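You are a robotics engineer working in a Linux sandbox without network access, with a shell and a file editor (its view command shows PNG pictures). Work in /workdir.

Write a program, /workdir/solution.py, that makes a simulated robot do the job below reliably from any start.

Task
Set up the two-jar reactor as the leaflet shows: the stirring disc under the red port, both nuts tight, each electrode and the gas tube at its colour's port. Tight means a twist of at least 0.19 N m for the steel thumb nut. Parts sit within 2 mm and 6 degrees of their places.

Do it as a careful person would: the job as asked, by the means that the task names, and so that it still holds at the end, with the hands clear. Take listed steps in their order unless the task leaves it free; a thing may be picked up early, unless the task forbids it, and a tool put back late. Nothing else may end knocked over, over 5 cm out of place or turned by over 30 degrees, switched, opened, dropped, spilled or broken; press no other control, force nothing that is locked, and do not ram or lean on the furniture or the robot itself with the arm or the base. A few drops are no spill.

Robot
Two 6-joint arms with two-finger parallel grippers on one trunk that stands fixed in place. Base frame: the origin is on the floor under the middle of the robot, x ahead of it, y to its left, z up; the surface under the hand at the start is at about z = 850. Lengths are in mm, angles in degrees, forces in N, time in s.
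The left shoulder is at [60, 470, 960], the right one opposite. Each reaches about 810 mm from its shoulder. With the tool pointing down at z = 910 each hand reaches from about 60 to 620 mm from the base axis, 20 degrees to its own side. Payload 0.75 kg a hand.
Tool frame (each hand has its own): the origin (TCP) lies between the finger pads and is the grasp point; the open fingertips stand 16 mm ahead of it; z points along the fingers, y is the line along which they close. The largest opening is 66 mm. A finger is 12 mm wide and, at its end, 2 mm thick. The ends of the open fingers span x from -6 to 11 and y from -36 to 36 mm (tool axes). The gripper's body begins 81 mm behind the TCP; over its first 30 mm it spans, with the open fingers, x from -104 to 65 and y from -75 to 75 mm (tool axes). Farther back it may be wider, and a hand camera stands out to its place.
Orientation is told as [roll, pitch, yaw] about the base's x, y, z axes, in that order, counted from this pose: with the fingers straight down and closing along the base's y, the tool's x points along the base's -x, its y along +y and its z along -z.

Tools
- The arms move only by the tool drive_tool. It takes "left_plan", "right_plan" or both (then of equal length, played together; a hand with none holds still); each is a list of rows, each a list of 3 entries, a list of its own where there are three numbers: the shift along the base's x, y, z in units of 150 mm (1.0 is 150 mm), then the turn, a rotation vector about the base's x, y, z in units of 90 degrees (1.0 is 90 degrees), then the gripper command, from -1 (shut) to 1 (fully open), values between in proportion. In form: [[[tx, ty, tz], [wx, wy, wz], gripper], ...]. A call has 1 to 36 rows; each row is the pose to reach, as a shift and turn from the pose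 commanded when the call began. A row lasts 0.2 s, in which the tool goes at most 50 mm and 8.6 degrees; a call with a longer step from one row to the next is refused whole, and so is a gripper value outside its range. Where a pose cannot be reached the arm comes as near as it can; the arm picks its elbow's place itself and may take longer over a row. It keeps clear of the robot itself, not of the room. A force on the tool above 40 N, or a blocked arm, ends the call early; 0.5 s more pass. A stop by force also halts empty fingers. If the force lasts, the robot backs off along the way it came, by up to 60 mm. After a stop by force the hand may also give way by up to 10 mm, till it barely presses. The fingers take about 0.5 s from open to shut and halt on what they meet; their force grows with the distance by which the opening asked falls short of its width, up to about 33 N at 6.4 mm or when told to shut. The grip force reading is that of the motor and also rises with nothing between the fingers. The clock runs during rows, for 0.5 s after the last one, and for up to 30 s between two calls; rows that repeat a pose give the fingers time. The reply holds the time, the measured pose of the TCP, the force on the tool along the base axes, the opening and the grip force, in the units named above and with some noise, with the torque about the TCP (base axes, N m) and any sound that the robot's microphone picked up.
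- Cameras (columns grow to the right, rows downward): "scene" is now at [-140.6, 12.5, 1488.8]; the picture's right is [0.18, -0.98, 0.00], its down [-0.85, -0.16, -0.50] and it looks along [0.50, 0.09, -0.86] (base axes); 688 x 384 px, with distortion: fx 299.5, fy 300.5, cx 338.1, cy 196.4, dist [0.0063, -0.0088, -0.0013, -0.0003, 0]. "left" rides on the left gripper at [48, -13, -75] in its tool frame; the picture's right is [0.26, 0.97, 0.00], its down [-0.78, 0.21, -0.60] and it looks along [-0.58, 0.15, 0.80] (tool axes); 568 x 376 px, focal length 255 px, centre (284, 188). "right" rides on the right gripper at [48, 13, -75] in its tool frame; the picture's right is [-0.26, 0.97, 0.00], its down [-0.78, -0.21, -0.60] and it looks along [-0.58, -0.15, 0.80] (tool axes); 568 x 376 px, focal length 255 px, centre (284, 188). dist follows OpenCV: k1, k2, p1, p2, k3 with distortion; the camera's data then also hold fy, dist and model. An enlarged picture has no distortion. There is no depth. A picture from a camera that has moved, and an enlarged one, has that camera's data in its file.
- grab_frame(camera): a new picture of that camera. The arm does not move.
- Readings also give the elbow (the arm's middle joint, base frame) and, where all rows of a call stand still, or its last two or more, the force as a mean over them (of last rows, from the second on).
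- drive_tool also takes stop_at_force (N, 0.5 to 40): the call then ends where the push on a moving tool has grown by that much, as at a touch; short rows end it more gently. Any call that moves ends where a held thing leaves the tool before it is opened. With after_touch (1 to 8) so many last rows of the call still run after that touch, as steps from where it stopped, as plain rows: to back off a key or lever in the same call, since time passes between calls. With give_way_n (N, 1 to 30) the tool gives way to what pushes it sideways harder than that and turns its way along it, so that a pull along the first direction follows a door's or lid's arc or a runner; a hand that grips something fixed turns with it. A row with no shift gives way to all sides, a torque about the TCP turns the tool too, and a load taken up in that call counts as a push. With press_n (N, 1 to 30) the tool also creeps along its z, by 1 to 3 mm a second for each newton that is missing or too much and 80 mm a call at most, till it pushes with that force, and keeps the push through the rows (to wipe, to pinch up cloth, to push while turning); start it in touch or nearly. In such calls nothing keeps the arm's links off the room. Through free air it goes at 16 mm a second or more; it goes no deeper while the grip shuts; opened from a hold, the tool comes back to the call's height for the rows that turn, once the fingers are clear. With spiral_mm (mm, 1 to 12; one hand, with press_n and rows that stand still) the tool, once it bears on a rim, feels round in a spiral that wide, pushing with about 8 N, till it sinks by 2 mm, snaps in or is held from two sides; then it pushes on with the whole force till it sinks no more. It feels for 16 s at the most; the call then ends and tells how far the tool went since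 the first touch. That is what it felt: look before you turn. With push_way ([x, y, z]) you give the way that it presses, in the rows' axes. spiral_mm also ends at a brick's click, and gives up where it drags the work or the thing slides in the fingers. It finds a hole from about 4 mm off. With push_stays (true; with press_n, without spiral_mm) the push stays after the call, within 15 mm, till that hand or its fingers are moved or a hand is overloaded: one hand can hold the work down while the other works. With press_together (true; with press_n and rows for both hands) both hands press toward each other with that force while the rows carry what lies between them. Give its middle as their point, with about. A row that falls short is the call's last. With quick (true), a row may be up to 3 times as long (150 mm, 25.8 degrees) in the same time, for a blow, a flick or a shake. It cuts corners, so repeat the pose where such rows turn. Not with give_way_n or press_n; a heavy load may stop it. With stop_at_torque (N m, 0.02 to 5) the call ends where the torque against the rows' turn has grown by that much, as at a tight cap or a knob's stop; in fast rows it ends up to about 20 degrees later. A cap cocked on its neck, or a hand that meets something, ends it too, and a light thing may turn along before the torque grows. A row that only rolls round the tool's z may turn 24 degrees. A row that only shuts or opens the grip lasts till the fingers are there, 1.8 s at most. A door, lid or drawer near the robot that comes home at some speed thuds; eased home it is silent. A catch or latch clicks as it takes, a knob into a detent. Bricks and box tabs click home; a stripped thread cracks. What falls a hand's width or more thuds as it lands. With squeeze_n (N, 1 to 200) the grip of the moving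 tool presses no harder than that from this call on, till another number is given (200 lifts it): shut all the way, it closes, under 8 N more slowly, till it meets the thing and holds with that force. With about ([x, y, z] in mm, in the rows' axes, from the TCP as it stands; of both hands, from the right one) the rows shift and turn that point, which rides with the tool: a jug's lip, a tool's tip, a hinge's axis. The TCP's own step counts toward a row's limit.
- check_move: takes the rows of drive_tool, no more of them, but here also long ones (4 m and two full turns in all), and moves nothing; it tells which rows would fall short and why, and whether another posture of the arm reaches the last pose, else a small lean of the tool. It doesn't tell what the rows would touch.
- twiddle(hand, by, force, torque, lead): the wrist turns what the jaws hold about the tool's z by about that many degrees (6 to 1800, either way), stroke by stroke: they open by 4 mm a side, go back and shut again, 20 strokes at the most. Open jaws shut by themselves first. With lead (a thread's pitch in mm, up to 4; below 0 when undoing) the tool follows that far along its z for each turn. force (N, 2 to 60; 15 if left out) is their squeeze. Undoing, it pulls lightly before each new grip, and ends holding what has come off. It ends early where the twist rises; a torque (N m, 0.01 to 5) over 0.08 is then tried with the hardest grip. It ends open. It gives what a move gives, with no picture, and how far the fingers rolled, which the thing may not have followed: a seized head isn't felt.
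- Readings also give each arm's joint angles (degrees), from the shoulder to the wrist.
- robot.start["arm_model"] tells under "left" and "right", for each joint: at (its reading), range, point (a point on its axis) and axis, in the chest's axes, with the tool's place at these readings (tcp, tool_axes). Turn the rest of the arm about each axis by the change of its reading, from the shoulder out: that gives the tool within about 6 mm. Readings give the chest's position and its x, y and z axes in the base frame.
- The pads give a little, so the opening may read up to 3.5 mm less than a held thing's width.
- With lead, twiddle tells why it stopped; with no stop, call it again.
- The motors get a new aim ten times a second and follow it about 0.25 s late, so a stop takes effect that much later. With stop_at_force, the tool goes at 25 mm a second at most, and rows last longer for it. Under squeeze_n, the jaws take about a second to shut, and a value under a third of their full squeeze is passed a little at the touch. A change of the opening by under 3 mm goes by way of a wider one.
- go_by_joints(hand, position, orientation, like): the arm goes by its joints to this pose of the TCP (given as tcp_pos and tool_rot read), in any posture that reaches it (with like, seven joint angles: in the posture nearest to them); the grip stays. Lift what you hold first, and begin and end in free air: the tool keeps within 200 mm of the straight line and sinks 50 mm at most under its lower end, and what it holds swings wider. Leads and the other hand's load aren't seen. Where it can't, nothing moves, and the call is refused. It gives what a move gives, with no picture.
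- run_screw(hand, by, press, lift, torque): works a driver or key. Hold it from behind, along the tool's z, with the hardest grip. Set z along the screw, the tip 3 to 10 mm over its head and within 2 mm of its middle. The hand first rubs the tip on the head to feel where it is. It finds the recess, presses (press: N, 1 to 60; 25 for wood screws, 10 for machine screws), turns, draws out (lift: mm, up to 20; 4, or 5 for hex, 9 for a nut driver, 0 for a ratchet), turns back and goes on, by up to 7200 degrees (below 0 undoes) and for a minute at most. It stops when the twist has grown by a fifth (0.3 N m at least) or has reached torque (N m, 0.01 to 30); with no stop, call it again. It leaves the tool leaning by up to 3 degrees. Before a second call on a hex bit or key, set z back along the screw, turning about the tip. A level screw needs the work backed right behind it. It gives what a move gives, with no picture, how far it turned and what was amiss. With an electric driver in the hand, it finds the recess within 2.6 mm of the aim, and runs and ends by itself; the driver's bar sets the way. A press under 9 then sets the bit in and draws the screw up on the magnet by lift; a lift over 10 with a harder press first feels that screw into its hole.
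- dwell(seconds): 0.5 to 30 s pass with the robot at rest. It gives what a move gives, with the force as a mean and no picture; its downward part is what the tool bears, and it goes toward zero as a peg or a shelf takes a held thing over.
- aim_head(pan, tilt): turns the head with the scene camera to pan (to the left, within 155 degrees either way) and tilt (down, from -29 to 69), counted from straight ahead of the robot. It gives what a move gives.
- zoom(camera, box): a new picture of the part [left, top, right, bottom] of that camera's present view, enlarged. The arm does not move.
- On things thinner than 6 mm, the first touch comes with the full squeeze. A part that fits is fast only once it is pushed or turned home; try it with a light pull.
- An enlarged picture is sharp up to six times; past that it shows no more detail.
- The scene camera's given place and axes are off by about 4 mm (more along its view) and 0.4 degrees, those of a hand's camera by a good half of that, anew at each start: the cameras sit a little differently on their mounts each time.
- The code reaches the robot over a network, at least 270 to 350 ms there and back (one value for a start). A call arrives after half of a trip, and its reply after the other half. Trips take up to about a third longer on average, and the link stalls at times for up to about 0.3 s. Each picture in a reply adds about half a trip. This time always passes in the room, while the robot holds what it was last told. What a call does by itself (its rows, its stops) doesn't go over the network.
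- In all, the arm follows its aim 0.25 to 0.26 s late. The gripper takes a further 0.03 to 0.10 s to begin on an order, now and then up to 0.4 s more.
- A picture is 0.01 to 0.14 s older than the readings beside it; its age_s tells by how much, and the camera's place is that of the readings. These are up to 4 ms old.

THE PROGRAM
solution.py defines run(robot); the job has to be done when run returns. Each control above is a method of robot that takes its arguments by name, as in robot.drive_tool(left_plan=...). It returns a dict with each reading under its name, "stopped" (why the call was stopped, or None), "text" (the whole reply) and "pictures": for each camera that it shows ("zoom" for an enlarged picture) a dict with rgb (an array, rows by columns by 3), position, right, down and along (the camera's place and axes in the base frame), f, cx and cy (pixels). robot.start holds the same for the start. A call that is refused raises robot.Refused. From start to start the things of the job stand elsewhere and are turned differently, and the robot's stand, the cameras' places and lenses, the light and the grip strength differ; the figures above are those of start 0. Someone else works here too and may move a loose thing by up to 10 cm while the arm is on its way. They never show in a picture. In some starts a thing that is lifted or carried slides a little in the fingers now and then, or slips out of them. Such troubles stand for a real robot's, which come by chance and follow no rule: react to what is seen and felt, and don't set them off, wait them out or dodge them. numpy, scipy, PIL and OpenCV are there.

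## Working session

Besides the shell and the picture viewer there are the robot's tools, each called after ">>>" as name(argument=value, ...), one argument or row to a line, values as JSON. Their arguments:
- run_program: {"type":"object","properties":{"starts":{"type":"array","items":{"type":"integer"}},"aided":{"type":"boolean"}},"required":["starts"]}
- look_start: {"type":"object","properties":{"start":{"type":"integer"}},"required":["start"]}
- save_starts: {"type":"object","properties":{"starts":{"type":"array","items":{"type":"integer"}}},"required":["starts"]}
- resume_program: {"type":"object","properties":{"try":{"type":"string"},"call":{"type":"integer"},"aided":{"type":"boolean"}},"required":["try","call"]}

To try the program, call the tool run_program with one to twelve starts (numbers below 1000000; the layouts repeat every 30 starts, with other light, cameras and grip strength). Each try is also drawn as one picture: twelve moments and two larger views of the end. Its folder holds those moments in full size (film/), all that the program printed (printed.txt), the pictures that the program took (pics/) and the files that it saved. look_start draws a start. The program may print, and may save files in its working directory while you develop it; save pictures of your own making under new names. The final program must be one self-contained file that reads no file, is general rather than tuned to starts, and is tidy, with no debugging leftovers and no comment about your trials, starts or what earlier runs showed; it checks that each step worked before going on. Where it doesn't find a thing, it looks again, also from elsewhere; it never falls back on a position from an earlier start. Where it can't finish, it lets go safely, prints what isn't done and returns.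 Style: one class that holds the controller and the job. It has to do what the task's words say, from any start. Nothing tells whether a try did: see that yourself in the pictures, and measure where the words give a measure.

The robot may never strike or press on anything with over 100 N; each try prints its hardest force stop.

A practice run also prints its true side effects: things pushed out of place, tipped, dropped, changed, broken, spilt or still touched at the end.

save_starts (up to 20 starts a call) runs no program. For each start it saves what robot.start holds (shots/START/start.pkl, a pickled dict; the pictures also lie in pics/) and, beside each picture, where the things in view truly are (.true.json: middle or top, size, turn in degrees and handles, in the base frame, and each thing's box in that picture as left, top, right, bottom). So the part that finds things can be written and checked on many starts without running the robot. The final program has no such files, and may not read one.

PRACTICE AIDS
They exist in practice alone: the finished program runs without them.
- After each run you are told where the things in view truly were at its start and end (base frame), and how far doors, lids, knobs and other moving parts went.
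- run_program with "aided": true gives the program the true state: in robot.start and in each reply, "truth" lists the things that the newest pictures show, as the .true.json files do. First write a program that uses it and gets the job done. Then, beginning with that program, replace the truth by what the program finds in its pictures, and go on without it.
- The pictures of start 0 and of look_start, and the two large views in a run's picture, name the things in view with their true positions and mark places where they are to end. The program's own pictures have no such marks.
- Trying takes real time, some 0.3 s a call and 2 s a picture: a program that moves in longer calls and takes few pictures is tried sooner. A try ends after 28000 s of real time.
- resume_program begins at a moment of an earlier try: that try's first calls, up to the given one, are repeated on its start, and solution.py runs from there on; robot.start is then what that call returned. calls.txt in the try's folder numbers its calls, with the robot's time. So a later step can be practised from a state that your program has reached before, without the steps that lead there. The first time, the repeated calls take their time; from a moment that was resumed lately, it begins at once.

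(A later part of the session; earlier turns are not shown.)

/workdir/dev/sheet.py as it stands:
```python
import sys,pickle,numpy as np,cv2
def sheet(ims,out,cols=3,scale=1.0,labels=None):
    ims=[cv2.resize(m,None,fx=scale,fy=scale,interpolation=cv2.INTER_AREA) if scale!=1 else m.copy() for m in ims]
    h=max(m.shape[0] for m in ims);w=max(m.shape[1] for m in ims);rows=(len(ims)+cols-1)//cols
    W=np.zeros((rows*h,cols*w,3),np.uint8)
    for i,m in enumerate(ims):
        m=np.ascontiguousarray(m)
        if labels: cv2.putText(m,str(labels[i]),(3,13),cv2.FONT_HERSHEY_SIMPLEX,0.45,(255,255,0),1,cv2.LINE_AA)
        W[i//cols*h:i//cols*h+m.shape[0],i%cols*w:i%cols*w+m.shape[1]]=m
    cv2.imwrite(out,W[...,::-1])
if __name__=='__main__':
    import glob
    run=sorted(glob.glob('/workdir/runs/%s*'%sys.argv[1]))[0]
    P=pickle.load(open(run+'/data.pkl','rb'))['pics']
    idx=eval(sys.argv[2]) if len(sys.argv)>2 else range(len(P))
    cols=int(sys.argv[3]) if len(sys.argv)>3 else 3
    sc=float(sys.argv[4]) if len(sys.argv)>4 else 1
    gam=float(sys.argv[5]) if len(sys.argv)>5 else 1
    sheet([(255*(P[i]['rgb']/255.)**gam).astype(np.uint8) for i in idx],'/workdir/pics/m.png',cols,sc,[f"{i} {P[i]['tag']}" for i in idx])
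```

```bash
cd /workdir/runs; ls; for s in 5; do echo == $s; grep -v ' down \| look ' 020_start$s/log.txt | cut -c1-210 | head -150; done
```

```text
002_start0
003_start0
004_start0
005_start0
006_start0
006_start1
006_start9
007_start0
008_start0
008_start1
008_start9
009_start0
010_start0
010_start1
011_start0
011_start1
011_start5
012_start0
012_start5
013_start0
013_start8
014_start0
015_start0
016_start0
017_start15
017_start16
017_start17
017_start19
017_start2
017_start3
017_start4
017_start5
017_start8
017_start9
018_start0
018_start1
018_start15
018_start17
018_start2
018_start5
018_start8
019_start0
019_start1
019_start5
020_start0
020_start1
020_start15
020_start17
020_start5
== 5
11 27s fingers sc 0.93 n 270 [-1.0 -0.8 0.7 -0.0 -0.0 0.1]
19 41s fingers sc 0.85 n 270 [-1.0 -0.8 0.6 -0.0 -0.0 0.1]
26 60s fingers sc 0.92 n 270 [-0.3 2.2 0.6 0.0 0.0 -0.1]
34 72s fingers sc 0.90 n 270 [-0.3 2.2 0.6 0.0 0.0 -0.0]
34 72s checkpoint
34 72s plan bushing left 20 1.93 [-66.0 -40.0 0.0 0.0 0.0 0.0]
38 89s examine sc 0.69 n 99 [0.2 0.2 -0.1 -0.1 -0.0 0.0]
48 104s grip [-0.6 -0.6 -0.7 -0.1 0.2 -0.3] 14.70
49 105s checkpoint
51 110s held sc 0.51 n 74 [0.1 0.3 0.5 0.3 0.4 0.1]
55 118s plan nut right -10 23.82 [-66.0 -120.0 0.0 0.0 0.0 135.0]
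59 140s examine sc 0.76 n 92 [0.2 0.3 0.2 -0.0 0.0 -0.0]
70 155s grip [-0.5 -0.7 -3.3 -0.4 0.1 0.0] 24.80
71 157s checkpoint
73 164s held sc 0.67 n 80 [1.0 -1.0 0.3 -0.0 -0.1 0.0]
77 171s plan lid right 20 2.78 [0.0 0.0 92.0 0.0 0.0 0.0]
80 177s examine sc 0.98 n 307 [0.6 1.0 0.3 -0.0 -0.1 0.2]
85 186s grip [-0.2 0.2 0.1 0.3 -0.1 0.1] 55.80
86 188s checkpoint
88 194s held sc 0.91 n 298 [0.1 0.7 0.5 0.3 -0.2 -0.1]
90 194s host sc 0.57 n 286 [0.2 0.1 -0.0 0.0 0.0 -0.1]
109 221s truth [('lid', '[1.0 0.0 97.0]', 0)]
109 221s checkpoint
109 221s plan nut left -5 0.11 [0.0 98.0 102.0 0.0 0.0 30.0]
113 233s examine sc 0.70 n 90 [0.4 -0.1 0.2 -0.1 0.0 -0.0]
119 243s grip [0.3 -0.7 0.3 0.0 0.1 -0.0] 24.40
120 245s checkpoint
122 250s held sc 0.58 n 74 [1.1 0.8 0.4 -0.1 0.1 0.0]
124 250s host sc 0.84 n 324 [0.8 0.5 0.4 -0.0 -0.0 -0.0]
143 278s commanded [-1.0 1.1 -7.6 0.7 0.6 -0.2]
145 281s regrip 0.00 [-0.4 0.8 7.9 0.2 -0.1 -0.0] [0.5 0.8 -16.6 1.8 1.4 0.2]
145 281s checkpoint
146 284s back [2.0 1.8 8.1 -0.4 -0.3 140.5] 0.02
151 289s nut
151 289s truth [('nut', '[0.0 98.0 115.0]', 0)]
152 291s gripped [-0.4 1.7 3.5 -0.3 -0.3 140.8] 24.60 [1.1 -1.1 -0.5] 15.90
153 295s turned 279.76 5.52 [-1.6 2.3 5.6 0.6 -0.2 -139.1] 0.02 [2.4 -2.5 -1.1] None
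155 301s back [-1.1 0.1 5.8 -0.6 0.0 139.8] 0.02
160 307s gripped [-0.0 -1.2 3.6 -1.2 0.5 140.0] 24.90 [-1.5 0.0 3.7] 18.30
161 312s turned 278.95 4.75 [0.3 2.7 1.8 0.7 -1.0 -138.7] 0.00 [1.9 -1.2 1.5] None
163 317s back [1.1 1.5 1.7 -1.2 0.4 140.2] -0.02
166 321s gripped [0.2 0.3 3.8 -1.2 0.3 140.7] 24.50 [-1.3 1.6 0.4] 16.20
167 326s turned 279.30 3.97 [-0.4 2.5 3.5 0.9 -0.7 -138.6] 0.04 [2.4 -0.2 0.3] None
169 331s back [-0.9 -1.1 5.1 -1.2 0.1 139.9] 0.03
174 336s nut
174 336s truth [('nut', '[-1.0 98.0 113.0]', 0)]
175 338s gripped [-0.0 0.4 1.3 -1.2 0.2 140.2] 25.00 [1.6 -2.4 1.2] 19.50
176 342s turned 279.22 3.20 [-1.0 2.8 1.0 0.6 -0.7 -138.9] 0.07 [1.1 0.0 -0.4] None
178 348s back [-0.8 1.1 2.4 -0.8 0.1 140.0] 0.01
180 351s gripped [-0.2 0.9 3.3 -0.9 0.3 140.5] 24.80 [-3.9 3.5 -0.4] 18.80
181 355s turned 279.20 2.42 [-1.0 2.9 2.8 0.5 -0.4 -138.7] 0.05 [-1.5 0.3 -0.2] None
183 360s back [-0.0 -0.0 3.1 -1.0 0.3 140.1] 0.01
184 362s gripped [-0.2 -0.2 3.2 -1.0 0.3 140.3] 24.60 [-0.1 -0.7 0.0] 16.00
185 366s turned 278.96 1.65 [0.2 2.7 2.6 0.8 -0.7 -138.5] 0.02 [0.8 -0.5 -0.1] None
187 372s back [0.3 -0.5 3.4 -1.3 0.2 139.8] 0.02
192 377s nut
192 377s truth [('nut', '[-1.0 98.0 111.0]', 0)]
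193 379s gripped [-0.0 1.5 -1.2 -0.9 0.0 140.0] 24.70 [1.8 -0.7 0.2] 15.70
194 383s turned 278.60 0.87 [-2.5 3.1 -1.2 0.4 -0.2 -138.7] 0.05 [-0.9 0.2 -0.7] None
196 388s back [0.1 0.5 1.6 -1.1 0.1 140.0] -0.01
197 390s gripped [-0.7 -0.4 1.6 -1.2 0.2 140.3] 25.20 [1.6 -1.8 1.5] 15.80
198 394s turned 279.40 0.10 [-0.5 3.0 1.1 0.6 -0.7 -138.8] 0.04 [-0.8 0.5 0.1] None
200 399s back [0.1 1.4 1.6 -0.9 0.2 140.3] -0.02
202 402s gripped [-0.5 0.6 1.0 -1.0 0.2 140.7] 24.80 [-1.2 0.8 -0.3] 18.60
204 408s turned 274.69 0 [-1.1 3.3 0.8 0.7 -0.6 -133.7] -0.02 [-4.2 4.4 -7.8] stopped in row 17 (left hand): the torque grew by the amount asked; the commanded pose is now the measured one
211 419s checkpoint
212 420s tight -28.92 -27.15 0.18 None
213 422s tight -26.99 -25.15 0.12 None
214 423s tight -24.75 -23.15 0.09 None
215 425s tight -22.68 -21.15 0.13 None
216 426s tight -20.76 -19.15 0.07 None
217 428s tight -18.94 -17.15 0.12 None
218 429s tight -17.57 -15.15 0.22 None
219 431s tight -15.65 -13.15 0.25 None
220 432s tight -14.03 -11.15 0.27 None
221 434s tight -12.16 -9.15 0.26 None
222 435s tight -10.49 -7.15 0.31 None
223 437s tight -8.36 -5.15 0.36 None
224 438s tight -6.96 -3.15 0.36 None
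225 440s tight -4.98 -1.15 0.43 None
228 442s nut
228 442s truth [('lid', '[1.0 2.0 97.0]', 0), ('nut', '[-1.0 99.0 109.0]', 0)]
230 445s truth [('nut', '[-1.0 99.0 109.0]', 0), ('nut', '[-64.0 -119.0 6.0]', 0)]
230 445s checkpoint
230 445s plan nut right 15 1.00 [0.0 -98.0 102.0 0.0 0.0 0.0]
234 456s examine sc 0.69 n 93 [1.3 -0.4 0.1 -0.0 -0.0 0.0]
240 466s grip [-0.8 -0.2 -0.3 -0.4 -0.0 0.1] 24.70
241 468s checkpoint
243 471s held sc 0.64 n 77 [0.2 0.0 0.5 0.2 1.1 0.0]
245 471s host sc 0.74 n 310 [0.8 1.5 0.0 -0.0 -0.0 0.2]
262 497s commanded [-1.1 -0.7 -7.1 -0.7 0.7 0.0]
266 503s regrip 0.00 [-1.7 0.5 6.3 0.1 0.4 -0.0] [0.9 -0.1 -15.5 -1.4 1.2 -0.1]
266 503s checkpoint
267 505s back [-2.1 -1.2 5.3 0.7 0.3 137.4] -0.02
272 510s nut
272 510s truth [('nut', '[-1.0 99.0 109.0]', 0), ('nut', '[0.0 -97.0 115.0]', 0)]
273 512s gripped [1.9 -1.2 2.4 0.4 -0.7 137.6] 24.60 [0.8 1.2 4.1] 15.60
274 517s turned 279.38 5.52 [-0.7 0.5 0.8 -0.1 0.5 -141.5] 0.03 [0.0 0.8 -0.3] None
276 522s back [0.8 0.1 1.7 0.5 -0.8 137.4] -0.03
281 529s gripped [1.2 -1.2 6.9 0.5 -0.3 137.4] 24.40 [-1.2 -1.5 0.5] 15.60
282 533s turned 279.43 4.75 [2.0 0.6 6.2 -0.2 0.3 -141.9] 0.05 [0.0 0.8 7.0] None
284 538s back [0.4 1.3 5.6 0.4 -0.5 136.9] 0.00
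286 541s gripped [1.8 -1.5 1.8 0.4 -0.1 137.1] 24.70 [-1.0 -0.9 -1.2] 16.30
287 545s turned 278.85 3.97 [1.7 -0.3 1.2 -0.3 0.3 -141.8] 0.04 [1.9 0.4 0.8] None
289 550s back [-1.1 -0.3 0.7 0.6 -0.1 137.5] 0.01
294 556s nut
294 556s truth [('nut', '[-1.0 99.0 109.0]', 0), ('nut', '[2.0 -97.0 113.0]', 0)]
295 558s gripped [1.3 -1.8 -2.3 0.5 -0.3 137.7] 24.90 [1.4 1.8 2.5] 16.00
296 562s turned 279.96 3.20 [1.5 -0.1 -2.7 0.0 0.5 -142.1] -0.01 [2.5 2.8 -0.9] None
298 568s back [18.5 -14.9 -1.8 -0.8 -0.6 134.3] -0.10
303 574s gripped [0.3 -1.3 -0.1 -0.3 -0.2 135.8] 21.40 [5.2 1.9 -0.2] 0.10
305 581s turned 240.63 2.53 [10.0 -10.5 1.3 -0.1 -1.0 -104.8] 0.08 [5.2 -1.5 -2.8] stopped in row 17 (right hand): the torque grew by the amount asked; the commanded pose is now the measured one
307 586s back [-9.8 5.6 17.6 -0.6 0.5 138.1] 0.02
310 590s gripped [0.3 -0.7 1.2 -0.6 -0.0 138.2] 21.00 [1.2 0.7 1.5] 0.00
311 596s turned 279.50 1.75 [10.3 -6.8 -4.3 1.9 -0.0 -142.4] 0.02 [2.9 -0.3 2.5] None
313 601s back [-16.1 15.0 6.2 0.8 -1.5 131.8] -1.25
318 606s nut
318 606s truth [('nut', '[26.0 92.0 114.0]', 22), ('nut', '[24.0 -104.0 117.0]', 22)]
319 608s gripped [0.7 0.1 8.9 -0.5 -8.1 142.8] 20.50 [-7.0 14.8 29.2] 0.00
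```

```bash
cd /workdir/runs; sed -n '289,322p' 020_start5/calls.log | cut -c1-420; tail -5 020_start5/printed.txt | cut -c1-300; ls 020_start5 020_start5/ov | tr '\n' ' '
```

```text
289 550.5 drive_tool {'right_plan': 14} None | right joints allow a turn about the tool's z of: [310.0, -30.0]
290 551.9 drive_tool {'right_plan': 2} None | right joints allow a turn about the tool's z of: [310.0, -30.0]
291 553.2 drive_tool {'right_plan': 2} None | right joints allow a turn about the tool's z of: [310.0, -30.0]
292 554.6 drive_tool {'right_plan': 2} None | right joints allow a turn about the tool's z of: [310.0, -30.0]
293 556.0 drive_tool {'right_plan': 2} None | right joints allow a turn about the tool's z of: [310.0, -30.0]
294 556.0 zoom {'camera': 'right', 'box': [228.26187644934134, 114.09134502407947, 352.44407926389556, 196.29646519709422]} None | 4.57 times; it has an f, cx and cy of its own
295 558.1 drive_tool {'right_plan': 2} None | right joints allow a turn about the tool's z of: [310.0, -30.0]
296 562.4 drive_tool {'right_plan': 17, 'stop_at_torque': 0.15} None | right joints allow a turn about the tool's z of: [30.0, -310.0]
297 563.9 drive_tool {'right_plan': 2} None | right joints allow a turn about the tool's z of: [30.0, -310.0]
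298 567.6 drive_tool {'right_plan': 14} None | right joints allow a turn about the tool's z of: [310.0, -30.0]
299 568.9 drive_tool {'right_plan': 2} None | right joints allow a turn about the tool's z of: [310.0, -30.0]
300 570.2 drive_tool {'right_plan': 2} None | right joints allow a turn about the tool's z of: [310.0, -30.0]
301 571.5 drive_tool {'right_plan': 2} None | right joints allow a turn about the tool's z of: [310.0, -30.0]
302 572.8 drive_tool {'right_plan': 2} None | right joints allow a turn about the tool's z of: [310.0, -30.0]
303 574.4 drive_tool {'right_plan': 2} None | right joints allow a turn about the tool's z of: [310.0, -30.0]
304 579.8 drive_tool {'right_plan': 17, 'stop_at_torque': 0.15} stopped in row 17 (right hand): the torque grew by the amount asked; the commanded pose is now the measured one | right joints allow a turn about the tool's z of: [70.0, -270.0] / stopped in row 17 (right hand): the torque grew by the amount asked; the commanded pose is now the measured one
305 581.0 drive_tool {'right_plan': 1} None | right joints allow a turn about the tool's z of: [70.0, -270.0]
306 582.5 drive_tool {'right_plan': 2} None | right joints allow a turn about the tool's z of: [70.0, -270.0]
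307 585.8 drive_tool {'right_plan': 12} None | right joints allow a turn about the tool's z of: [310.0, -30.0]
308 587.1 drive_tool {'right_plan': 2} None | right joints allow a turn about the tool's z of: [310.0, -30.0]
309 588.4 drive_tool {'right_plan': 2} None | right joints allow a turn about the tool's z of: [310.0, -30.0]
310 589.9 drive_tool {'right_plan': 2} None | right joints allow a turn about the tool's z of: [310.0, -30.0]
311 595.8 drive_tool {'right_plan': 17, 'stop_at_torque': 0.15} None | right joints allow a turn about the tool's z of: [30.0, -310.0]
312 597.3 drive_tool {'right_plan': 2} None | right joints allow a turn about the tool's z of: [30.0, -310.0]
313 600.9 drive_tool {'right_plan': 14} None | right joints allow a turn about the tool's z of: [310.0, -30.0]
314 602.2 drive_tool {'right_plan': 2} None | right joints allow a turn about the tool's z of: [310.0, -30.0]
315 603.6 drive_tool {'right_plan': 2} None | right joints allow a turn about the tool's z of: [320.0, -30.0]
316 605.1 drive_tool {'right_plan': 2} None | right joints allow a turn about the tool's z of: [320.0, -30.0]
317 606.4 drive_tool {'right_plan': 2} None | right joints allow a turn about the tool's z of: [320.0, -20.0]
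318 606.4 zoom {'camera': 'right', 'box': [246.34810263605226, 98.44020293431322, 367.56313395017065, 178.68113915633523]} None | 4.68 times; it has an f, cx and cy of its own
319 608.5 drive_tool {'right_plan': 2} None | right joints allow a turn about the tool's z of: [320.0, -20.0]
320 610.5 drive_tool {'right_plan': 17, 'stop_at_torque': 0.15} stopped in row 6 (right hand): the torque grew by the amount asked; the commanded pose is now the measured one | right joints allow a turn about the tool's z of: [280.0, -70.0] / stopped in row 6 (right hand): the torque grew by the amount asked; the commanded pose is now the measured one
           ~~~~~~~~~~~~^^
Refused: row 1 steps farther than a row can; nothing moved
020_start5: calls.log calls.txt ck109.pkl ck120.pkl ck145.pkl ck211.pkl ck230.pkl ck241.pkl ck266.pkl ck34.pkl ck49.pkl ck71.pkl ck86.pkl film film.png log.txt ov pics printed.txt solution.py views.pkl  020_start5/ov: 007_look.jpg 009_look.jpg 011_look.jpg 013_look.jpg 015_look.jpg 017_look.jpg 019_look.jpg 022_look.jpg 024_look.jpg 026_look.jpg 028_look.jpg 030_look.jpg 032_look.jpg 034_look.jpg 037_look.jpg 038_examine.jpg 051_held.jpg 058_look.jpg 059_examine.jpg 073_held.jpg 079_look.jpg 080_examine.jpg 088_held.jpg 089_look.jpg 090_host.jpg 109_look.jpg 112_look.jpg 113_examine.jpg 122_held.jpg 123_look.jpg 124_host.jpg 151_nut.jpg 174_nut.jpg 192_nut.jpg 228_nut.jpg 230_look.jpg 233_look.jpg 234_examine.jpg 243_held.jpg 244_look.jpg 245_host.jpg 272_nut.jpg 294_nut.jpg 318_nut.jpg 
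```

```bash
cd /workdir/runs; for s in 15; do echo == $s; grep -v ' down \| look \| back \| gripped \| turned \| tight ' 020_start$s/log.txt | cut -c1-210 | head -80; done;  echo == 1; grep -v ' down \| look \| back \| gripped \| turned \| tight ' 020_start1/log.txt | cut -c1-210 | head -80
```

```text
== 15
11 28s fingers sc 0.88 n 270 [1.6 1.7 0.3 0.1 -0.0 -0.1]
19 40s fingers sc 0.90 n 270 [1.6 1.8 0.2 0.1 -0.0 -0.1]
26 59s fingers sc 0.91 n 270 [1.8 1.4 -0.9 -0.0 0.0 -0.1]
34 70s fingers sc 0.86 n 270 [1.8 1.4 -0.9 -0.0 0.0 -0.1]
34 70s checkpoint
34 70s plan nut right 20 42.67 [-60.0 -200.0 0.0 0.0 0.0 -45.0]
37 97s examine sc 0.72 n 93 [0.2 -0.0 0.0 0.0 -0.0 0.0]
42 106s grip [0.1 -0.0 -0.7 -0.2 -0.2 0.4] 24.40
43 107s checkpoint
45 113s held sc 0.65 n 69 [0.1 -0.2 0.6 0.3 0.3 0.0]
49 120s pull right [-20.9 -306.3 27.7 180.0 25.0 150.0] 4.81 [-45.0 0.0 0.0 0.0 0.0 0.0]
53 142s pressed [0.0 0.1 -2.8 -0.4 -0.4 -0.0] [-6.0 -1.1 9.9]
54 145s pulled [-40.6 -0.7 0.7] [6.9 0.6 3.8] None
58 150s examine sc 0.94 n 483 [-5.7 -1.4 0.2 -0.1 -0.0 4.0]
58 150s lid [-34.4 -250.0 0.2 -0.1 -0.0 -14.7]
58 150s truth [('lid', '[-35.0 -250.0 5.0]', 0)]
58 150s pull right [-34.4 -189.1 27.7 180.0 30.0 170.0] 8.60 [-45.0 0.0 0.0 0.0 0.0 0.0]
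63 161s pressed [0.1 -1.1 -2.0 -0.3 -0.0 -0.1] [-5.0 -3.7 11.7]
64 164s pulled [-37.3 -3.6 0.8] [7.0 1.1 4.9] None
68 169s examine sc 0.98 n 429 [-7.1 -4.7 0.1 -0.0 -0.0 -0.9]
68 169s lid [-58.4 -248.7 0.3 -0.1 -0.0 1.5]
68 169s truth []
68 169s pull right [-70.7 -308.1 28.1 180.0 25.0 160.0] 4.76 [-9.1 0.0 0.0 0.0 0.0 0.0]
73 180s pressed [2.4 0.5 -0.8 0.2 -0.7 0.2] [-6.5 -1.9 12.5]
74 182s pulled [-8.2 -1.7 -0.8] [4.6 0.3 6.3] None
78 187s examine sc 0.99 n 433 [0.7 0.0 0.0 0.0 0.1 1.6]
78 187s lid [-61.9 -249.6 0.3 -0.1 0.0 -0.9]
78 187s truth [('lid', '[-62.0 -250.0 5.0]', 0)]
78 187s plan lid right 20 2.37 [0.0 0.0 92.0 0.0 0.0 0.0]
81 194s examine sc 0.98 n 262 [-0.2 0.1 0.3 -0.0 -0.1 0.0]
86 203s grip [-0.2 0.1 -0.8 0.1 -0.1 -0.3] 55.30
87 205s checkpoint
89 209s held sc 0.92 n 291 [0.0 1.1 0.7 0.0 -0.5 -0.0]
91 209s host sc 0.56 n 307 [-0.1 0.1 0.0 0.0 -0.0 0.0]
103 227s stall
117 244s truth [('lid', '[1.0 0.0 97.0]', 0), ('jar stand', '[0.0 0.0 57.0]', 0)]
117 244s checkpoint
117 244s plan nut right 35 5.85 [0.0 98.0 102.0 0.0 0.0 60.0]
121 255s examine sc 0.06 n 93 [1.0 0.1 0.0 0.0 0.0 -0.0]
121 255s trouble the nut is not where it was
121 255s plan nut right 35 5.85 [0.0 98.0 102.0 0.0 0.0 60.0]
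124 259s examine sc 0.07 n 94 [1.2 1.6 -0.0 -0.0 0.0 0.0]
124 259s trouble the nut is not where it was
124 259s truth [('nut', '[72.0 118.0 6.0]', 0), ('nut', '[-412.0 -69.0 -710.0]', 180), ('jar stand', '[0.0 0.0 57.0]', 0)]
124 259s checkpoint
124 259s trouble no way to take a nut
124 259s trouble no way to take a nut
124 259s truth [('nut', '[72.0 118.0 6.0]', 0), ('nut', '[-412.0 -69.0 -710.0]', 180), ('jar stand', '[0.0 0.0 57.0]', 0)]
124 259s checkpoint
124 259s plan bushing left 25 2.78 [14.0 59.0 93.0 0.0 0.0 -45.0]
129 300s examine sc 0.69 n 103 [0.3 -0.6 -0.1 -0.0 0.1 -0.0]
139 315s grip [-0.7 0.3 2.8 -0.1 -0.1 0.0] 14.90
140 317s checkpoint
142 323s held sc 0.71 n 79 [0.2 0.3 -0.0 0.8 0.2 0.1]
144 323s host sc 0.83 n 360 [0.2 -0.0 -0.0 0.0 0.0 -0.1]
155 339s stall
173 358s truth [('bushing', '[170.0 -157.0 3.0]', 0), ('bushing', '[15.0 58.0 102.0]', 0), ('jar stand', '[0.0 0.0 57.0]', 0)]
173 358s checkpoint
173 358s plan green right 40 7.28 [14.0 59.0 39.0 0.0 0.0 60.0]
177 370s examine sc 0.64 n 90 [-0.6 1.3 -0.1 0.0 -0.1 -0.0]
182 379s grip [0.0 -0.3 0.0 0.3 0.0 -0.4] 12.50
183 382s checkpoint
185 387s held sc 0.58 n 115 [0.4 0.9 1.3 -0.1 0.1 0.0]
187 387s host sc 0.67 n 404 [0.1 -0.5 0.1 0.0 -0.0 0.1]
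207 416s truth [('green', '[14.0 57.0 90.0]', 0), ('jar stand', '[0.0 0.0 57.0]', 0)]
207 416s checkpoint
== 1
11 27s fingers sc 0.92 n 270 [-3.2 -0.8 0.5 0.1 -0.0 -0.1]
19 39s fingers sc 0.88 n 270 [-3.2 -0.8 0.5 0.1 -0.0 -0.1]
26 57s fingers sc 0.92 n 270 [-1.8 0.8 0.0 0.0 0.0 -0.1]
34 69s fingers sc 0.92 n 270 [-1.8 0.8 0.0 0.0 0.0 -0.0]
34 69s checkpoint
34 69s plan bushing left 25 5.59 [-66.0 -40.0 0.0 0.0 0.0 0.0]
38 98s examine sc 0.77 n 82 [1.0 -0.2 -0.0 -0.0 0.0 0.0]
48 111s grip [0.3 -0.2 0.2 0.1 -0.0 0.0] 15.30
49 113s checkpoint
51 118s held sc 0.68 n 80 [-0.4 0.1 0.0 -0.0 -0.5 -0.0]
55 125s pull right [-55.9 -324.0 27.7 180.0 25.0 170.0] 3.28 [-24.0 0.0 0.0 0.0 0.0 0.0]
59 139s pressed [1.0 -1.0 -0.9 0.1 -0.7 -0.3] [-5.3 -2.5 10.8]
60 141s pulled [-20.5 -3.4 -0.8] [6.6 2.1 4.5] None
64 146s examine sc 0.97 n 499 [-1.4 -1.9 0.3 -0.1 -0.0 1.2]
64 146s lid [-53.9 -268.4 0.3 -0.1 -0.0 -8.7]
64 146s truth [('lid', '[-54.0 -269.0 5.0]', 0)]
64 146s pull right [-58.6 -207.9 27.9 180.0 25.0 180.0] 2.18 [-21.3 0.0 0.0 0.0 0.0 0.0]
69 156s pressed [1.4 2.0 -0.7 0.1 -0.0 -0.2] [-5.0 -3.2 7.9]
70 158s pulled [-13.2 -4.6 -1.2] [5.6 2.5 3.7] None
74 163s examine sc 0.99 n 510 [-2.1 -2.3 -0.1 -0.0 0.0 -0.2]
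74 163s lid [-62.0 -268.7 0.2 -0.1 -0.0 -2.9]
74 163s truth [('lid', '[-62.0 -269.0 5.0]', 0)]
74 163s pull right [-72.9 -209.0 27.8 180.0 25.0 180.0] 2.18 [-7.0 0.0 0.0 0.0 0.0 0.0]
79 173s pressed [0.8 2.8 -1.2 0.6 -0.5 -0.2] [-3.9 -3.1 9.0]
80 174s pulled [-4.6 -2.1 -0.9] [3.7 4.3 2.7] None
84 179s examine sc 1.00 n 506 [-0.2 -1.5 0.2 0.0 0.0 -0.2]
84 179s lid [-64.4 -269.5 0.4 -0.1 0.0 -0.9]
84 179s truth [('lid', '[-64.0 -270.0 5.0]', 0)]
84 179s plan lid right -40 16.57 [0.0 0.0 92.0 0.0 0.0 180.0]
87 186s examine sc 1.00 n 290 [0.7 0.3 0.3 0.0 0.0 -0.1]
92 195s grip [0.4 0.4 -0.5 -0.1 -0.1 0.1] 55.80
93 197s checkpoint
95 202s held sc 0.91 n 301 [-0.1 0.0 0.1 -0.1 -0.1 -0.0]
97 202s host sc 0.50 n 452 [-0.0 -0.0 -0.0 0.0 -0.0 -0.1]
119 232s truth [('lid', '[1.0 1.0 97.0]', 0), ('jar stand', '[0.0 0.0 57.0]', 0)]
119 232s checkpoint
119 232s plan nut left 5 34.35 [0.0 98.0 102.0 0.0 0.0 0.0]
123 258s examine sc 0.76 n 92 [0.3 0.2 0.0 0.1 0.0 -0.0]
133 272s grip [1.9 -1.2 -0.3 -0.3 -0.4 -0.2] 24.60
134 273s checkpoint
136 278s held sc 0.62 n 78 [0.5 0.0 0.8 -0.0 1.6 0.0]
138 278s host sc 0.86 n 414 [0.9 1.2 0.5 -0.0 -0.0 -0.1]
161 309s commanded [-1.7 0.5 -7.2 0.5 0.9 -0.1]
163 311s regrip 0.00 [0.4 1.0 9.4 0.1 0.0 0.2] [-0.3 -1.2 -16.3 1.6 1.8 -0.3]
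163 311s checkpoint
168 317s nut
168 317s truth [('nut', '[0.0 98.0 115.0]', 0), ('nut', '[90.0 -115.0 6.0]', 0)]
191 362s nut
191 362s truth [('nut', '[0.0 98.0 113.0]', 0), ('nut', '[90.0 -115.0 6.0]', 0)]
215 409s nut
215 409s truth [('nut', '[1.0 98.0 110.0]', 0), ('nut', '[90.0 -115.0 6.0]', 0)]
241 455s checkpoint
274 500s nut
274 500s truth [('lid', '[3.0 1.0 97.0]', 0), ('nut', '[3.0 98.0 109.0]', 0), ('nut', '[90.0 -115.0 6.0]', 0)]
276 502s truth [('nut', '[3.0 98.0 109.0]', 0), ('nut', '[90.0 -115.0 6.0]', 0), ('jar stand', '[2.0 0.0 57.0]', 0)]
276 502s checkpoint
276 502s trouble no way to take a nut
276 502s trouble no way to take a nut
276 502s truth [('nut', '[3.0 98.0 109.0]', 0), ('nut', '[90.0 -115.0 6.0]', 0), ('jar stand', '[2.0 0.0 57.0]', 0)]
276 502s checkpoint
276 502s plan bushing left 5 0.23 [14.0 59.0 93.0 0.0 0.0 -45.0]
279 528s examine sc 0.80 n 92 [-0.9 -0.3 -0.1 -0.0 -0.0 0.0]
288 540s grip [0.9 0.3 0.6 0.1 0.1 -0.4] 14.90
289 542s checkpoint
291 547s held sc 0.66 n 64 [0.6 -0.5 1.3 -1.1 -1.2 0.1]
293 547s host sc 0.82 n 540 [1.5 -0.3 0.3 0.0 -0.0 -0.8]
307 567s truth [('bushing', '[17.0 59.0 102.0]', 0), ('bushing', '[-57.0 131.0 9.0]', 0), ('bushing', '[-86.0 -66.0 9.0]', 0), ('jar stand', '[2.0 0.0 57.0]', 0)]
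307 567s checkpoint
307 567s plan green right 55 22.57 [14.0 59.0 39.0 0.0 0.0 60.0]
311 578s examine sc 0.63 n 105 [0.5 0.1 -0.1 0.1 -0.1 0.0]
316 588s grip [0.2 0.3 0.5 -0.2 0.1 0.2] 12.60
317 591s checkpoint
319 598s held sc 0.76 n 107 [-0.1 -0.2 -0.1 -1.4 0.7 0.0]
321 598s host sc 0.79 n 414 [0.1 0.1 0.1 -0.0 -0.0 -0.1]
334 616s stall
343 625s stall
352 634s stall
365 647s stall
374 657s stall
387 670s stall
```

```bash
cd /workdir/runs; sed -n '294,306p' 020_start5/calls.txt | cut -c1-400; ls 020_start5/film; cd ..; rm -f pics/m.png; python3 dev/ov.py runs/020_start5 '272_nut,294_nut,318_nut,228_nut' 2 1; cat dev/ov.py
```

```text
294 556.4 s zoom
295 558.1 s drive_tool
296 562.4 s drive_tool
297 563.9 s drive_tool
298 567.6 s drive_tool
299 568.9 s drive_tool
300 570.2 s drive_tool
301 571.5 s drive_tool
302 572.8 s drive_tool
303 574.4 s drive_tool
304 579.8 s drive_tool
305 581.0 s drive_tool
306 582.5 s drive_tool
00_0s.png
01_34s.png
02_60s.png
03_89s.png
04_118s.png
05_164s.png
06_212s.png
07_269s.png
08_335s.png
09_417s.png
10_517s.png
11_611s.png
import sys,glob,os,cv2
from sheet import sheet
run=sorted(glob.glob('/workdir/runs/%s*'%sys.argv[1]))[0];fs=[]
if os.path.exists('/workdir/pics/m.png'): os.remove('/workdir/pics/m.png')
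for a in sys.argv[2].split(','): fs+=sorted(glob.glob(run+'/'+a[1:]+'*.png' if a[0]=='/' else run+'/ov/*'+a+'*'))
sheet([cv2.imread(f)[...,::-1] for f in fs],'/workdir/pics/m.png',int(sys.argv[3]) if len(sys.argv)>3 else 3,float(sys.argv[4]) if len(sys.argv)>4 else 1,[os.path.basename(f)[:-4] for f in fs])Traceback (most recent call last):
  File "/workdir/dev/ov.py", line 3, in <module>
    run=sorted(glob.glob('/workdir/runs/%s*'%sys.argv[1]))[0];fs=[]
        ~~~~~~~~~~~~~~~~~~~~~~~~~~~~~~~~~~~~~~~~~~~~~~~~~~^^^
IndexError: list index out of range
```

```bash
cd /workdir; python3 dev/ov.py 020_start5 '272_nut,294_nut,318_nut,/film/11' 2 1
```

```text
(no output)
```

View /workdir/pics/m.png

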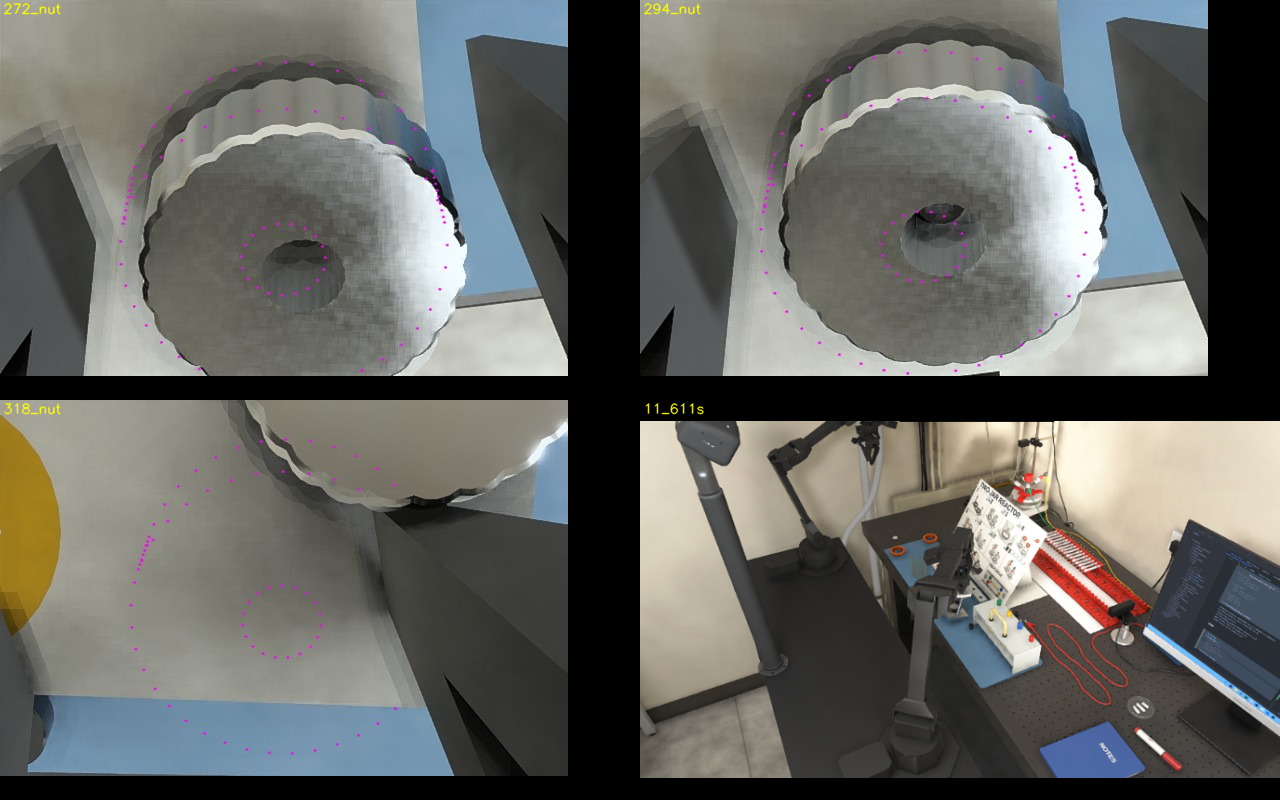

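```bash
cd /workdir/runs; python3 - <<'E'
import glob,os,re,time
for run in ['020_start0','020_start1','020_start5','020_start15','020_start17','018_start0','018_start2','018_start8']:
    T={int(l.split()[0]):float(l.split()[1]) for l in open(run+'/calls.log')}
    fs=sorted((int(re.findall(r'(\d+)_',os.path.basename(f))[0]),os.path.getmtime(f),f) for f in glob.glob(run+'/ov/*'))
    t0=fs[0][1]
    print(run,time.strftime('%H:%M:%S',time.gmtime(t0)),' '.join('%d:%ds/%dr'%(n,T[n],t-t0) for n,t,f in fs[::max(len(fs)//9,1)]+fs[-1:]))
E
nproc; cat 020_start17/printed.txt | tail -3
```

```text
020_start0 22:53:45 7:20s/0r 22:52s/48r 36:87s/104r 71:155s/219r 107:214s/328r 167:284s/460r 285:477s/900r 323:566s/1021r 455:784s/1424r 488:844s/1523r 520:893s/1641r
020_start1 22:53:08 7:18s/0r 22:49s/52r 37:97s/138r 83:178s/289r 119:231s/404r 191:362s/645r 292:547s/1066r 321:597s/1152r 398:682s/1321r 461:755s/1467r 474:772s/1511r
020_start5 22:53:10 7:19s/0r 15:33s/24r 24:56s/59r 32:69s/81r 51:110s/149r 79:176s/263r 90:193s/300r 122:249s/403r 174:335s/556r 233:456s/841r 245:471s/874r 318:606s/1125r
020_start15 22:53:10 7:19s/0r 17:36s/29r 28:61s/73r 37:97s/144r 68:169s/294r 89:209s/384r 120:254s/490r 129:300s/584r 173:358s/743r 187:387s/810r 207:416s/896r
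020_start17 22:53:07 7:17s/0r 22:48s/53r 36:83s/123r 82:173s/278r 107:213s/354r 160:284s/498r 258:461s/922r 305:520s/1046r 433:723s/1446r 464:769s/1533r 501:822s/1640r
018_start0 21:44:49 7:20s/0r 22:53s/55r 42:91s/116r 63:130s/208r 96:208s/362r 126:421s/878r 154:467s/970r 181:537s/1107r 208:582s/1171r 236:629s/1242r 239:633s/1248r
018_start2 21:44:15 7:19s/0r 22:51s/55r 41:90s/128r 64:138s/240r 94:193s/348r 119:451s/990r 143:506s/1097r 165:562s/1207r 199:650s/1388r 223:693s/1461r 237:728s/1568r
018_start8 21:44:15 7:19s/0r 22:51s/56r 43:89s/128r 64:127s/228r 96:190s/370r 122:404s/972r 148:449s/1042r 179:503s/1142r 206:548s/1216r 234:593s/1292r 234:593s/1292r
2
502 calls 70 pics cpu 69
```

```bash
cd /workdir; cat dev/t_hint.py dev/rv.py dev/replay.py dev/lay.py; ls runs/017_start15 runs/017_start15/pics | tr '\n' ' ' | cut -c1-1500; python3 dev/ov.py 017_start15 '/pics/00,/pics/01,/pics/02,/pics/030,/pics/032,/pics/034' 4 .7
```

```text
from rv import *
import sys
for run in sys.argv[1:]:
    V=views(run);d=pickle.load(open(glob.glob('/workdir/runs/%s/ck38.pkl'%run)[0],'rb'));L=d['loose']
    known=[body('board',BOARD),body('stand',STAND),*d['shades']]+[b for b in L if b.name not in LOOKS]
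    R={n:([[] for b in L],[]) for n in LOOKS};t=time.process_time()
    for k,v in V.items():
        if isinstance(k,tuple) or k>38: continue
        for n in LOOKS:
            for sc,sp in hints(v,n,known):
                m=[i for i,b in enumerate(L) if b.name==n and norm(b.pose[:2,3]-sp[:2])<8]
                if m: R[n][0][m[0]].append(int(sc*100))
                else:
                    o=[b.name[:3] for b in L if norm(b.pose[:2,3]-sp[:2])<20];R[n][1].append((int(sc*100),k,int(sp[0]),int(sp[1]),*o))
    for n in LOOKS: print(run,n,[(fmt(b.pose[:2,3]),sorted(r)[::-1]) for b,r in zip(L,R[n][0]) if b.name==n],'\n    false',len(R[n][1]),sorted(R[n][1])[::-1][:7])
    print(time.process_time()-t)
from wrap import *
import glob
def views(run):
    d=sorted(glob.glob('/workdir/runs/%s*'%run))[0];out={};files=sorted(f for f in glob.glob(d+'/pics/*.png') if '/000_' not in f);ns=[int(l.split()[0]) for l in open(d+'/calls.log') if l.split()[2] in('zoom','grab_frame')]
    for v in pickle.load(open(d+'/views.pkl','rb')):
        f=[b for a,b in zip(ns,files) if a==v['n']]
        if f: out[v['n'] if v['n'] not in out else (v['n'],v['tag'])]=Record(rgb=cv2.imread(f[0])[...,::-1].copy(),maps={},**v)
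    return out
def tri(obs):
    A=np.zeros((3,3));b=np.zeros(3)
    for v,uv in obs:
        d=unit(v.pose[:3,:3]@np.r_[(np.array(uv)-v.centre)/v.focal,1]);M=np.eye(3)-np.outer(d,d);A+=M;b+=M@v.pose[:3,3]
    return np.linalg.solve(A,b)
from wrap import *
import glob,json
def pic(f):
    d=json.load(open(f[:-4]+'.json'));d['rgb']=cv2.imread(f)[...,::-1].copy();return d
class RobotR:
    Refused=Exception
    def __init__(s,i): s.start=pickle.load(open(f'/workdir/shots/{i%30}/start.pkl','rb'))
    def grab_frame(s,camera): return {'pictures':{camera:s.next}}
class Replay(Reactor):
    def __init__(s,run):
        i=int(run.split('start')[1]);super().__init__(RobotR(i));s.dir='/workdir/runs/'+run
        s.files=sorted(f for f in glob.glob(s.dir+'/pics/*.png') if '/000_' not in f)
        p=pic(s.files[0]);view=view_of(p,told_pose(p));s.origin,sc=board_place(view,[s.board,s.stand],s.shades)
        for arm in s.arms: arm.base=shift(*arm.shoulder-s.origin)
    def see(s,f):
        arm=s.arms['right' in f];s.robot.next=pic(f);return arm,s.look(arm)
RUNS=['017_start%d'%i for i in(2,3,4,5,8,9,15,16,17,19)]
import json,glob,numpy as np
def layout(i):
    T={}
    for f in sorted(glob.glob(f'/workdir/shots/{i}/pics/*.true.json')):
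        for t in json.load(open(f))['things']: T[(t['name'],tuple(t['centre']))]=t
    return list(T.values())
def stand(L):
    for n,o in (('set-up board',(20,0)),('salt bridge',(37,-265)),('reference electrode',(95,-175)),('working electrode',(95,-355)),('counter electrode',(95,-235))):
        b=[t for t in L if t['name']==n]
        if b: return np.array(b[0]['centre'][:2])-o
if __name__=='__main__':
  for i in range(20):
    L=layout(i);s=stand(L)
    if s is None: print(i,'?');continue
    dl=lambda p:int(np.hypot(p[0]-60,p[1]-470));dr=lambda p:int(np.hypot(p[0]-60,p[1]+470))
    g=lambda n:''.join('(%d,%d)'%tuple(np.array(t['centre'][:2])-s) for t in L if n in t['name'])
    print(i,s.astype(int),'L>Rwell',dl(s+[0,-52]),'R>green',dr(s+[14,59]),'nuts',dl(s+[0,98]),dr(s+[0,-98]),'|nut',g('nut'),'|bush',g('bush'),'|jar',g('jar'),'|col',g('collar'),'|d',g('disc'),'|lid',g('lid'))
runs/017_start15: calls.log calls.txt ck34.pkl film film.png log.txt ov pics printed.txt solution.py views.pkl  runs/017_start15/pics: 000_left.json 000_left.png 000_right.json 000_right.png 000_scene.json 000_scene.png 006_zoom.json 006_zoom.png 010_left.json 010_left.png 012_left.json 012_left.png 015_left.json 015_left.png 017_left.json 017_left.png 020_left.json 020_left.png 022_left.json 022_left.png 025_left.json 025_left.png 029_right.json 029_right.png 032_right.json 032_right.png 034_right.json 034_right.png 037_right.json 037_right.png 039_right.json 039_right.png 042_right.json 042_right.png 044_right.json 044_right.png 047_zoom.json 047_zoom.png 049_zoom.json 049_zoom.png 052_zoom.json 052_zoom.png 054_zoom.json 054_zoom.png 058_zoom.json 058_zoom.png 061_zoom.json 061_zoom.png 063_zoom.json 063_zoom.png 066_zoom.json 066_zoom.png 068_zoom.json 068_zoom.png 071_zoom.json 071_zoom.png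 073_zoom.json 073_zoom.png 
```

View /workdir/pics/m.png

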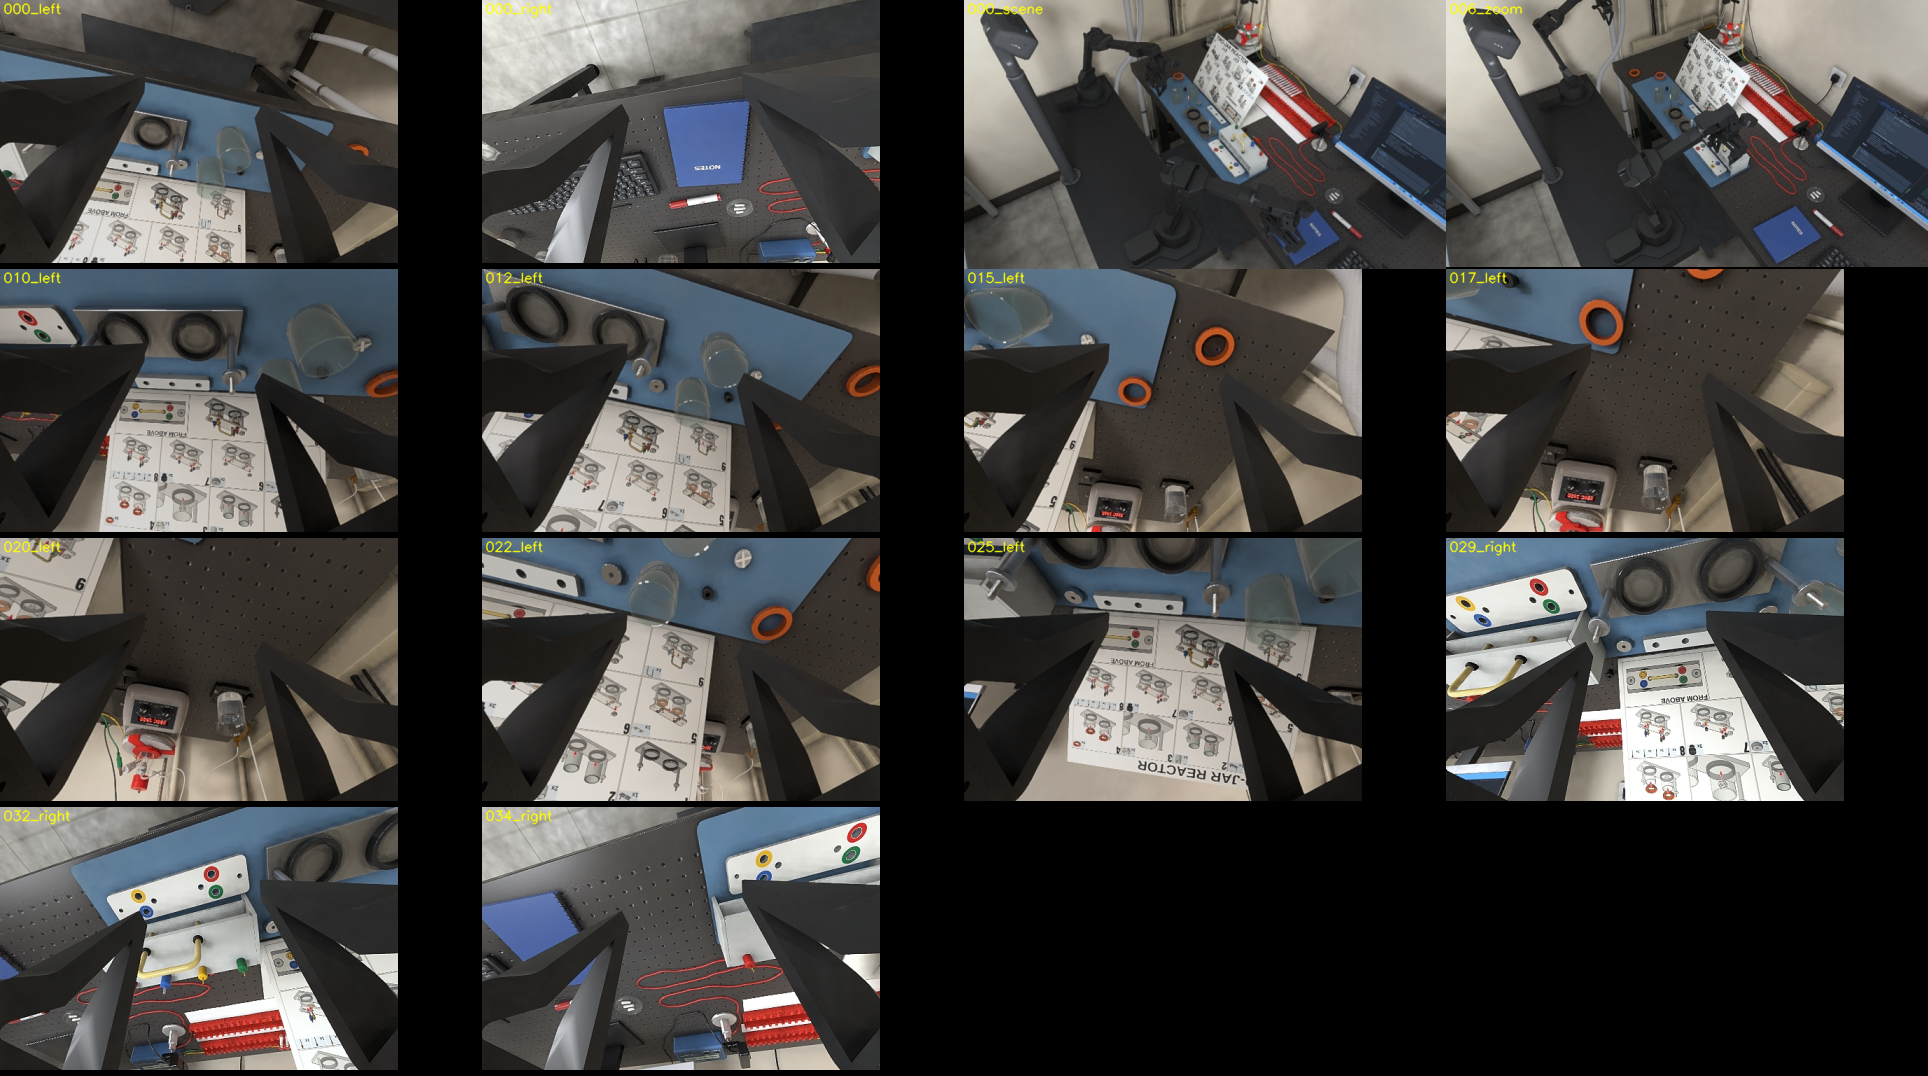

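```bash
cd /workdir/dev; python3 lay.py | cut -d'|' -f1- | sed 's/L>Rwell.*nuts [0-9]* [0-9]* //' 
```

```text
0 [285  10] |nut (83,97)(102,-127) |bush (44,216)(-71,49) |jar (-28,277)(56,161) |col (57,463)(101,369) |d (38,320) |lid (-42,-265)
1 [435  60] |nut (95,105)(90,-115) |bush (-57,131)(-86,-66) |jar (-57,238)(56,169)(0,0) |col (-56,379)(89,371) |d (11,289) |lid (-42,-265)
2 [385  10] |nut (95,105) |bush (69,-29)(-76,97) |jar (-28,180)(70,180)(0,0) |col (-46,307)(46,292) |d (-2,398) |lid (-16,-303)
3 [385 -40] |nut (86,86)(95,-105) |bush (-84,261)(-78,176) |jar (-28,180)(62,189) |col (75,266)(-6,441) |d (37,328) |lid (-29,-299)
4 [385  10] |nut (95,105)(95,-105) |bush (11,-161)(100,278) |jar (-16,172)(89,190)(0,0) |col (-51,324)(10,472) |d  |lid (-33,-328)
5 [385  10] |nut (93,116) |bush (62,-6)(4,-162)(167,-173) |jar (-28,180)(61,214) |col (-46,341)(103,364) |d (-14,449) |lid (-66,-262)
6 [285  10] |nut (95,105)(95,-105) |bush (67,45)(68,-64) |jar (-34,163)(77,289)(0,0) |col (-54,318)(60,455) |d (20,352) |lid (-42,-265)
7 [285 110] |nut (95,105)(80,-103) |bush (-81,201)(-65,0)(66,-14) |jar (-64,289)(70,180) |col (-56,397)(21,287) |d (53,401) |lid (-42,-265)
8 [285  60] |nut (95,105)(74,-10) |bush (61,47)(165,-234) |jar (-28,180)(70,180) |col (-19,447)(132,359) |d (38,360) |lid (-42,-265)
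9 [335  60] |nut (65,69)(95,-105) |bush (164,318)(-73,267)(65,-37) |jar (-47,173)(70,180) |col (34,300)(-63,372) |d (20,352) |lid (-42,-265)
10 [435  60] |nut (95,105)(95,-105) |bush (94,288) |jar (-28,180)(70,180)(0,0) |col (-44,378)(42,400) |d (11,276) |lid (-34,-323)
11 [285  10] |nut (74,124)(95,-105) |bush (51,299)(166,-159)(-83,-43) |jar (-34,203)(70,180) |col (-63,309)(-29,394) |d (40,370) |lid (-42,-265)
12 [335 110] |nut (95,105)(101,-88) |bush (-62,-23)(-77,-128)(166,-157) |jar (-45,243)(70,180) |col (114,358)(70,275) |d (-4,460) |lid (-42,-265)
13 [435  10] |nut (72,7) |bush (112,164)(-83,212)(-65,-60) |jar (-28,180)(57,185)(0,0) |col (14,294)(-58,377) |d  |lid (-62,-254)
14 [285  10] |nut (72,72)(95,-105) |bush (-60,-19)(-60,-52)(-82,86) |jar (-65,170)(70,180) |col (-28,275)(63,308) |d (2,383) |lid (-42,-265)
15 [435 -40] |nut (72,118) |bush (170,-157)(62,248) |jar (-13,199)(70,180)(0,0) |col (-27,467)(83,362) |d (13,277) |lid (-8,-247)
16 [385 110] |nut (95,105)(66,-109) |bush (102,0)(-83,137) |jar (-28,180)(70,180) |col (83,451)(88,331) |d (14,389) |lid (-35,-339)
17 [285 160] |nut (105,92)(95,-105) |bush (71,-51)(-72,-94)(8,-153) |jar (-28,180)(70,180) |col (102,444)(56,289) |d (-8,355) |lid (-42,-265)
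18 [335  60] |nut (77,89) |bush (-73,-75)(68,9) |jar (-32,162)(70,180)(0,0) |col (7,290)(103,379) |d (-32,403) |lid (-42,-265)
19 [285  60] |nut (85,146)(173,-163) |bush (102,50)(-82,251)(-80,53) |jar (-28,180)(84,217) |col (-28,275)(96,379) |d (-3,397) |lid (-42,-265)
```

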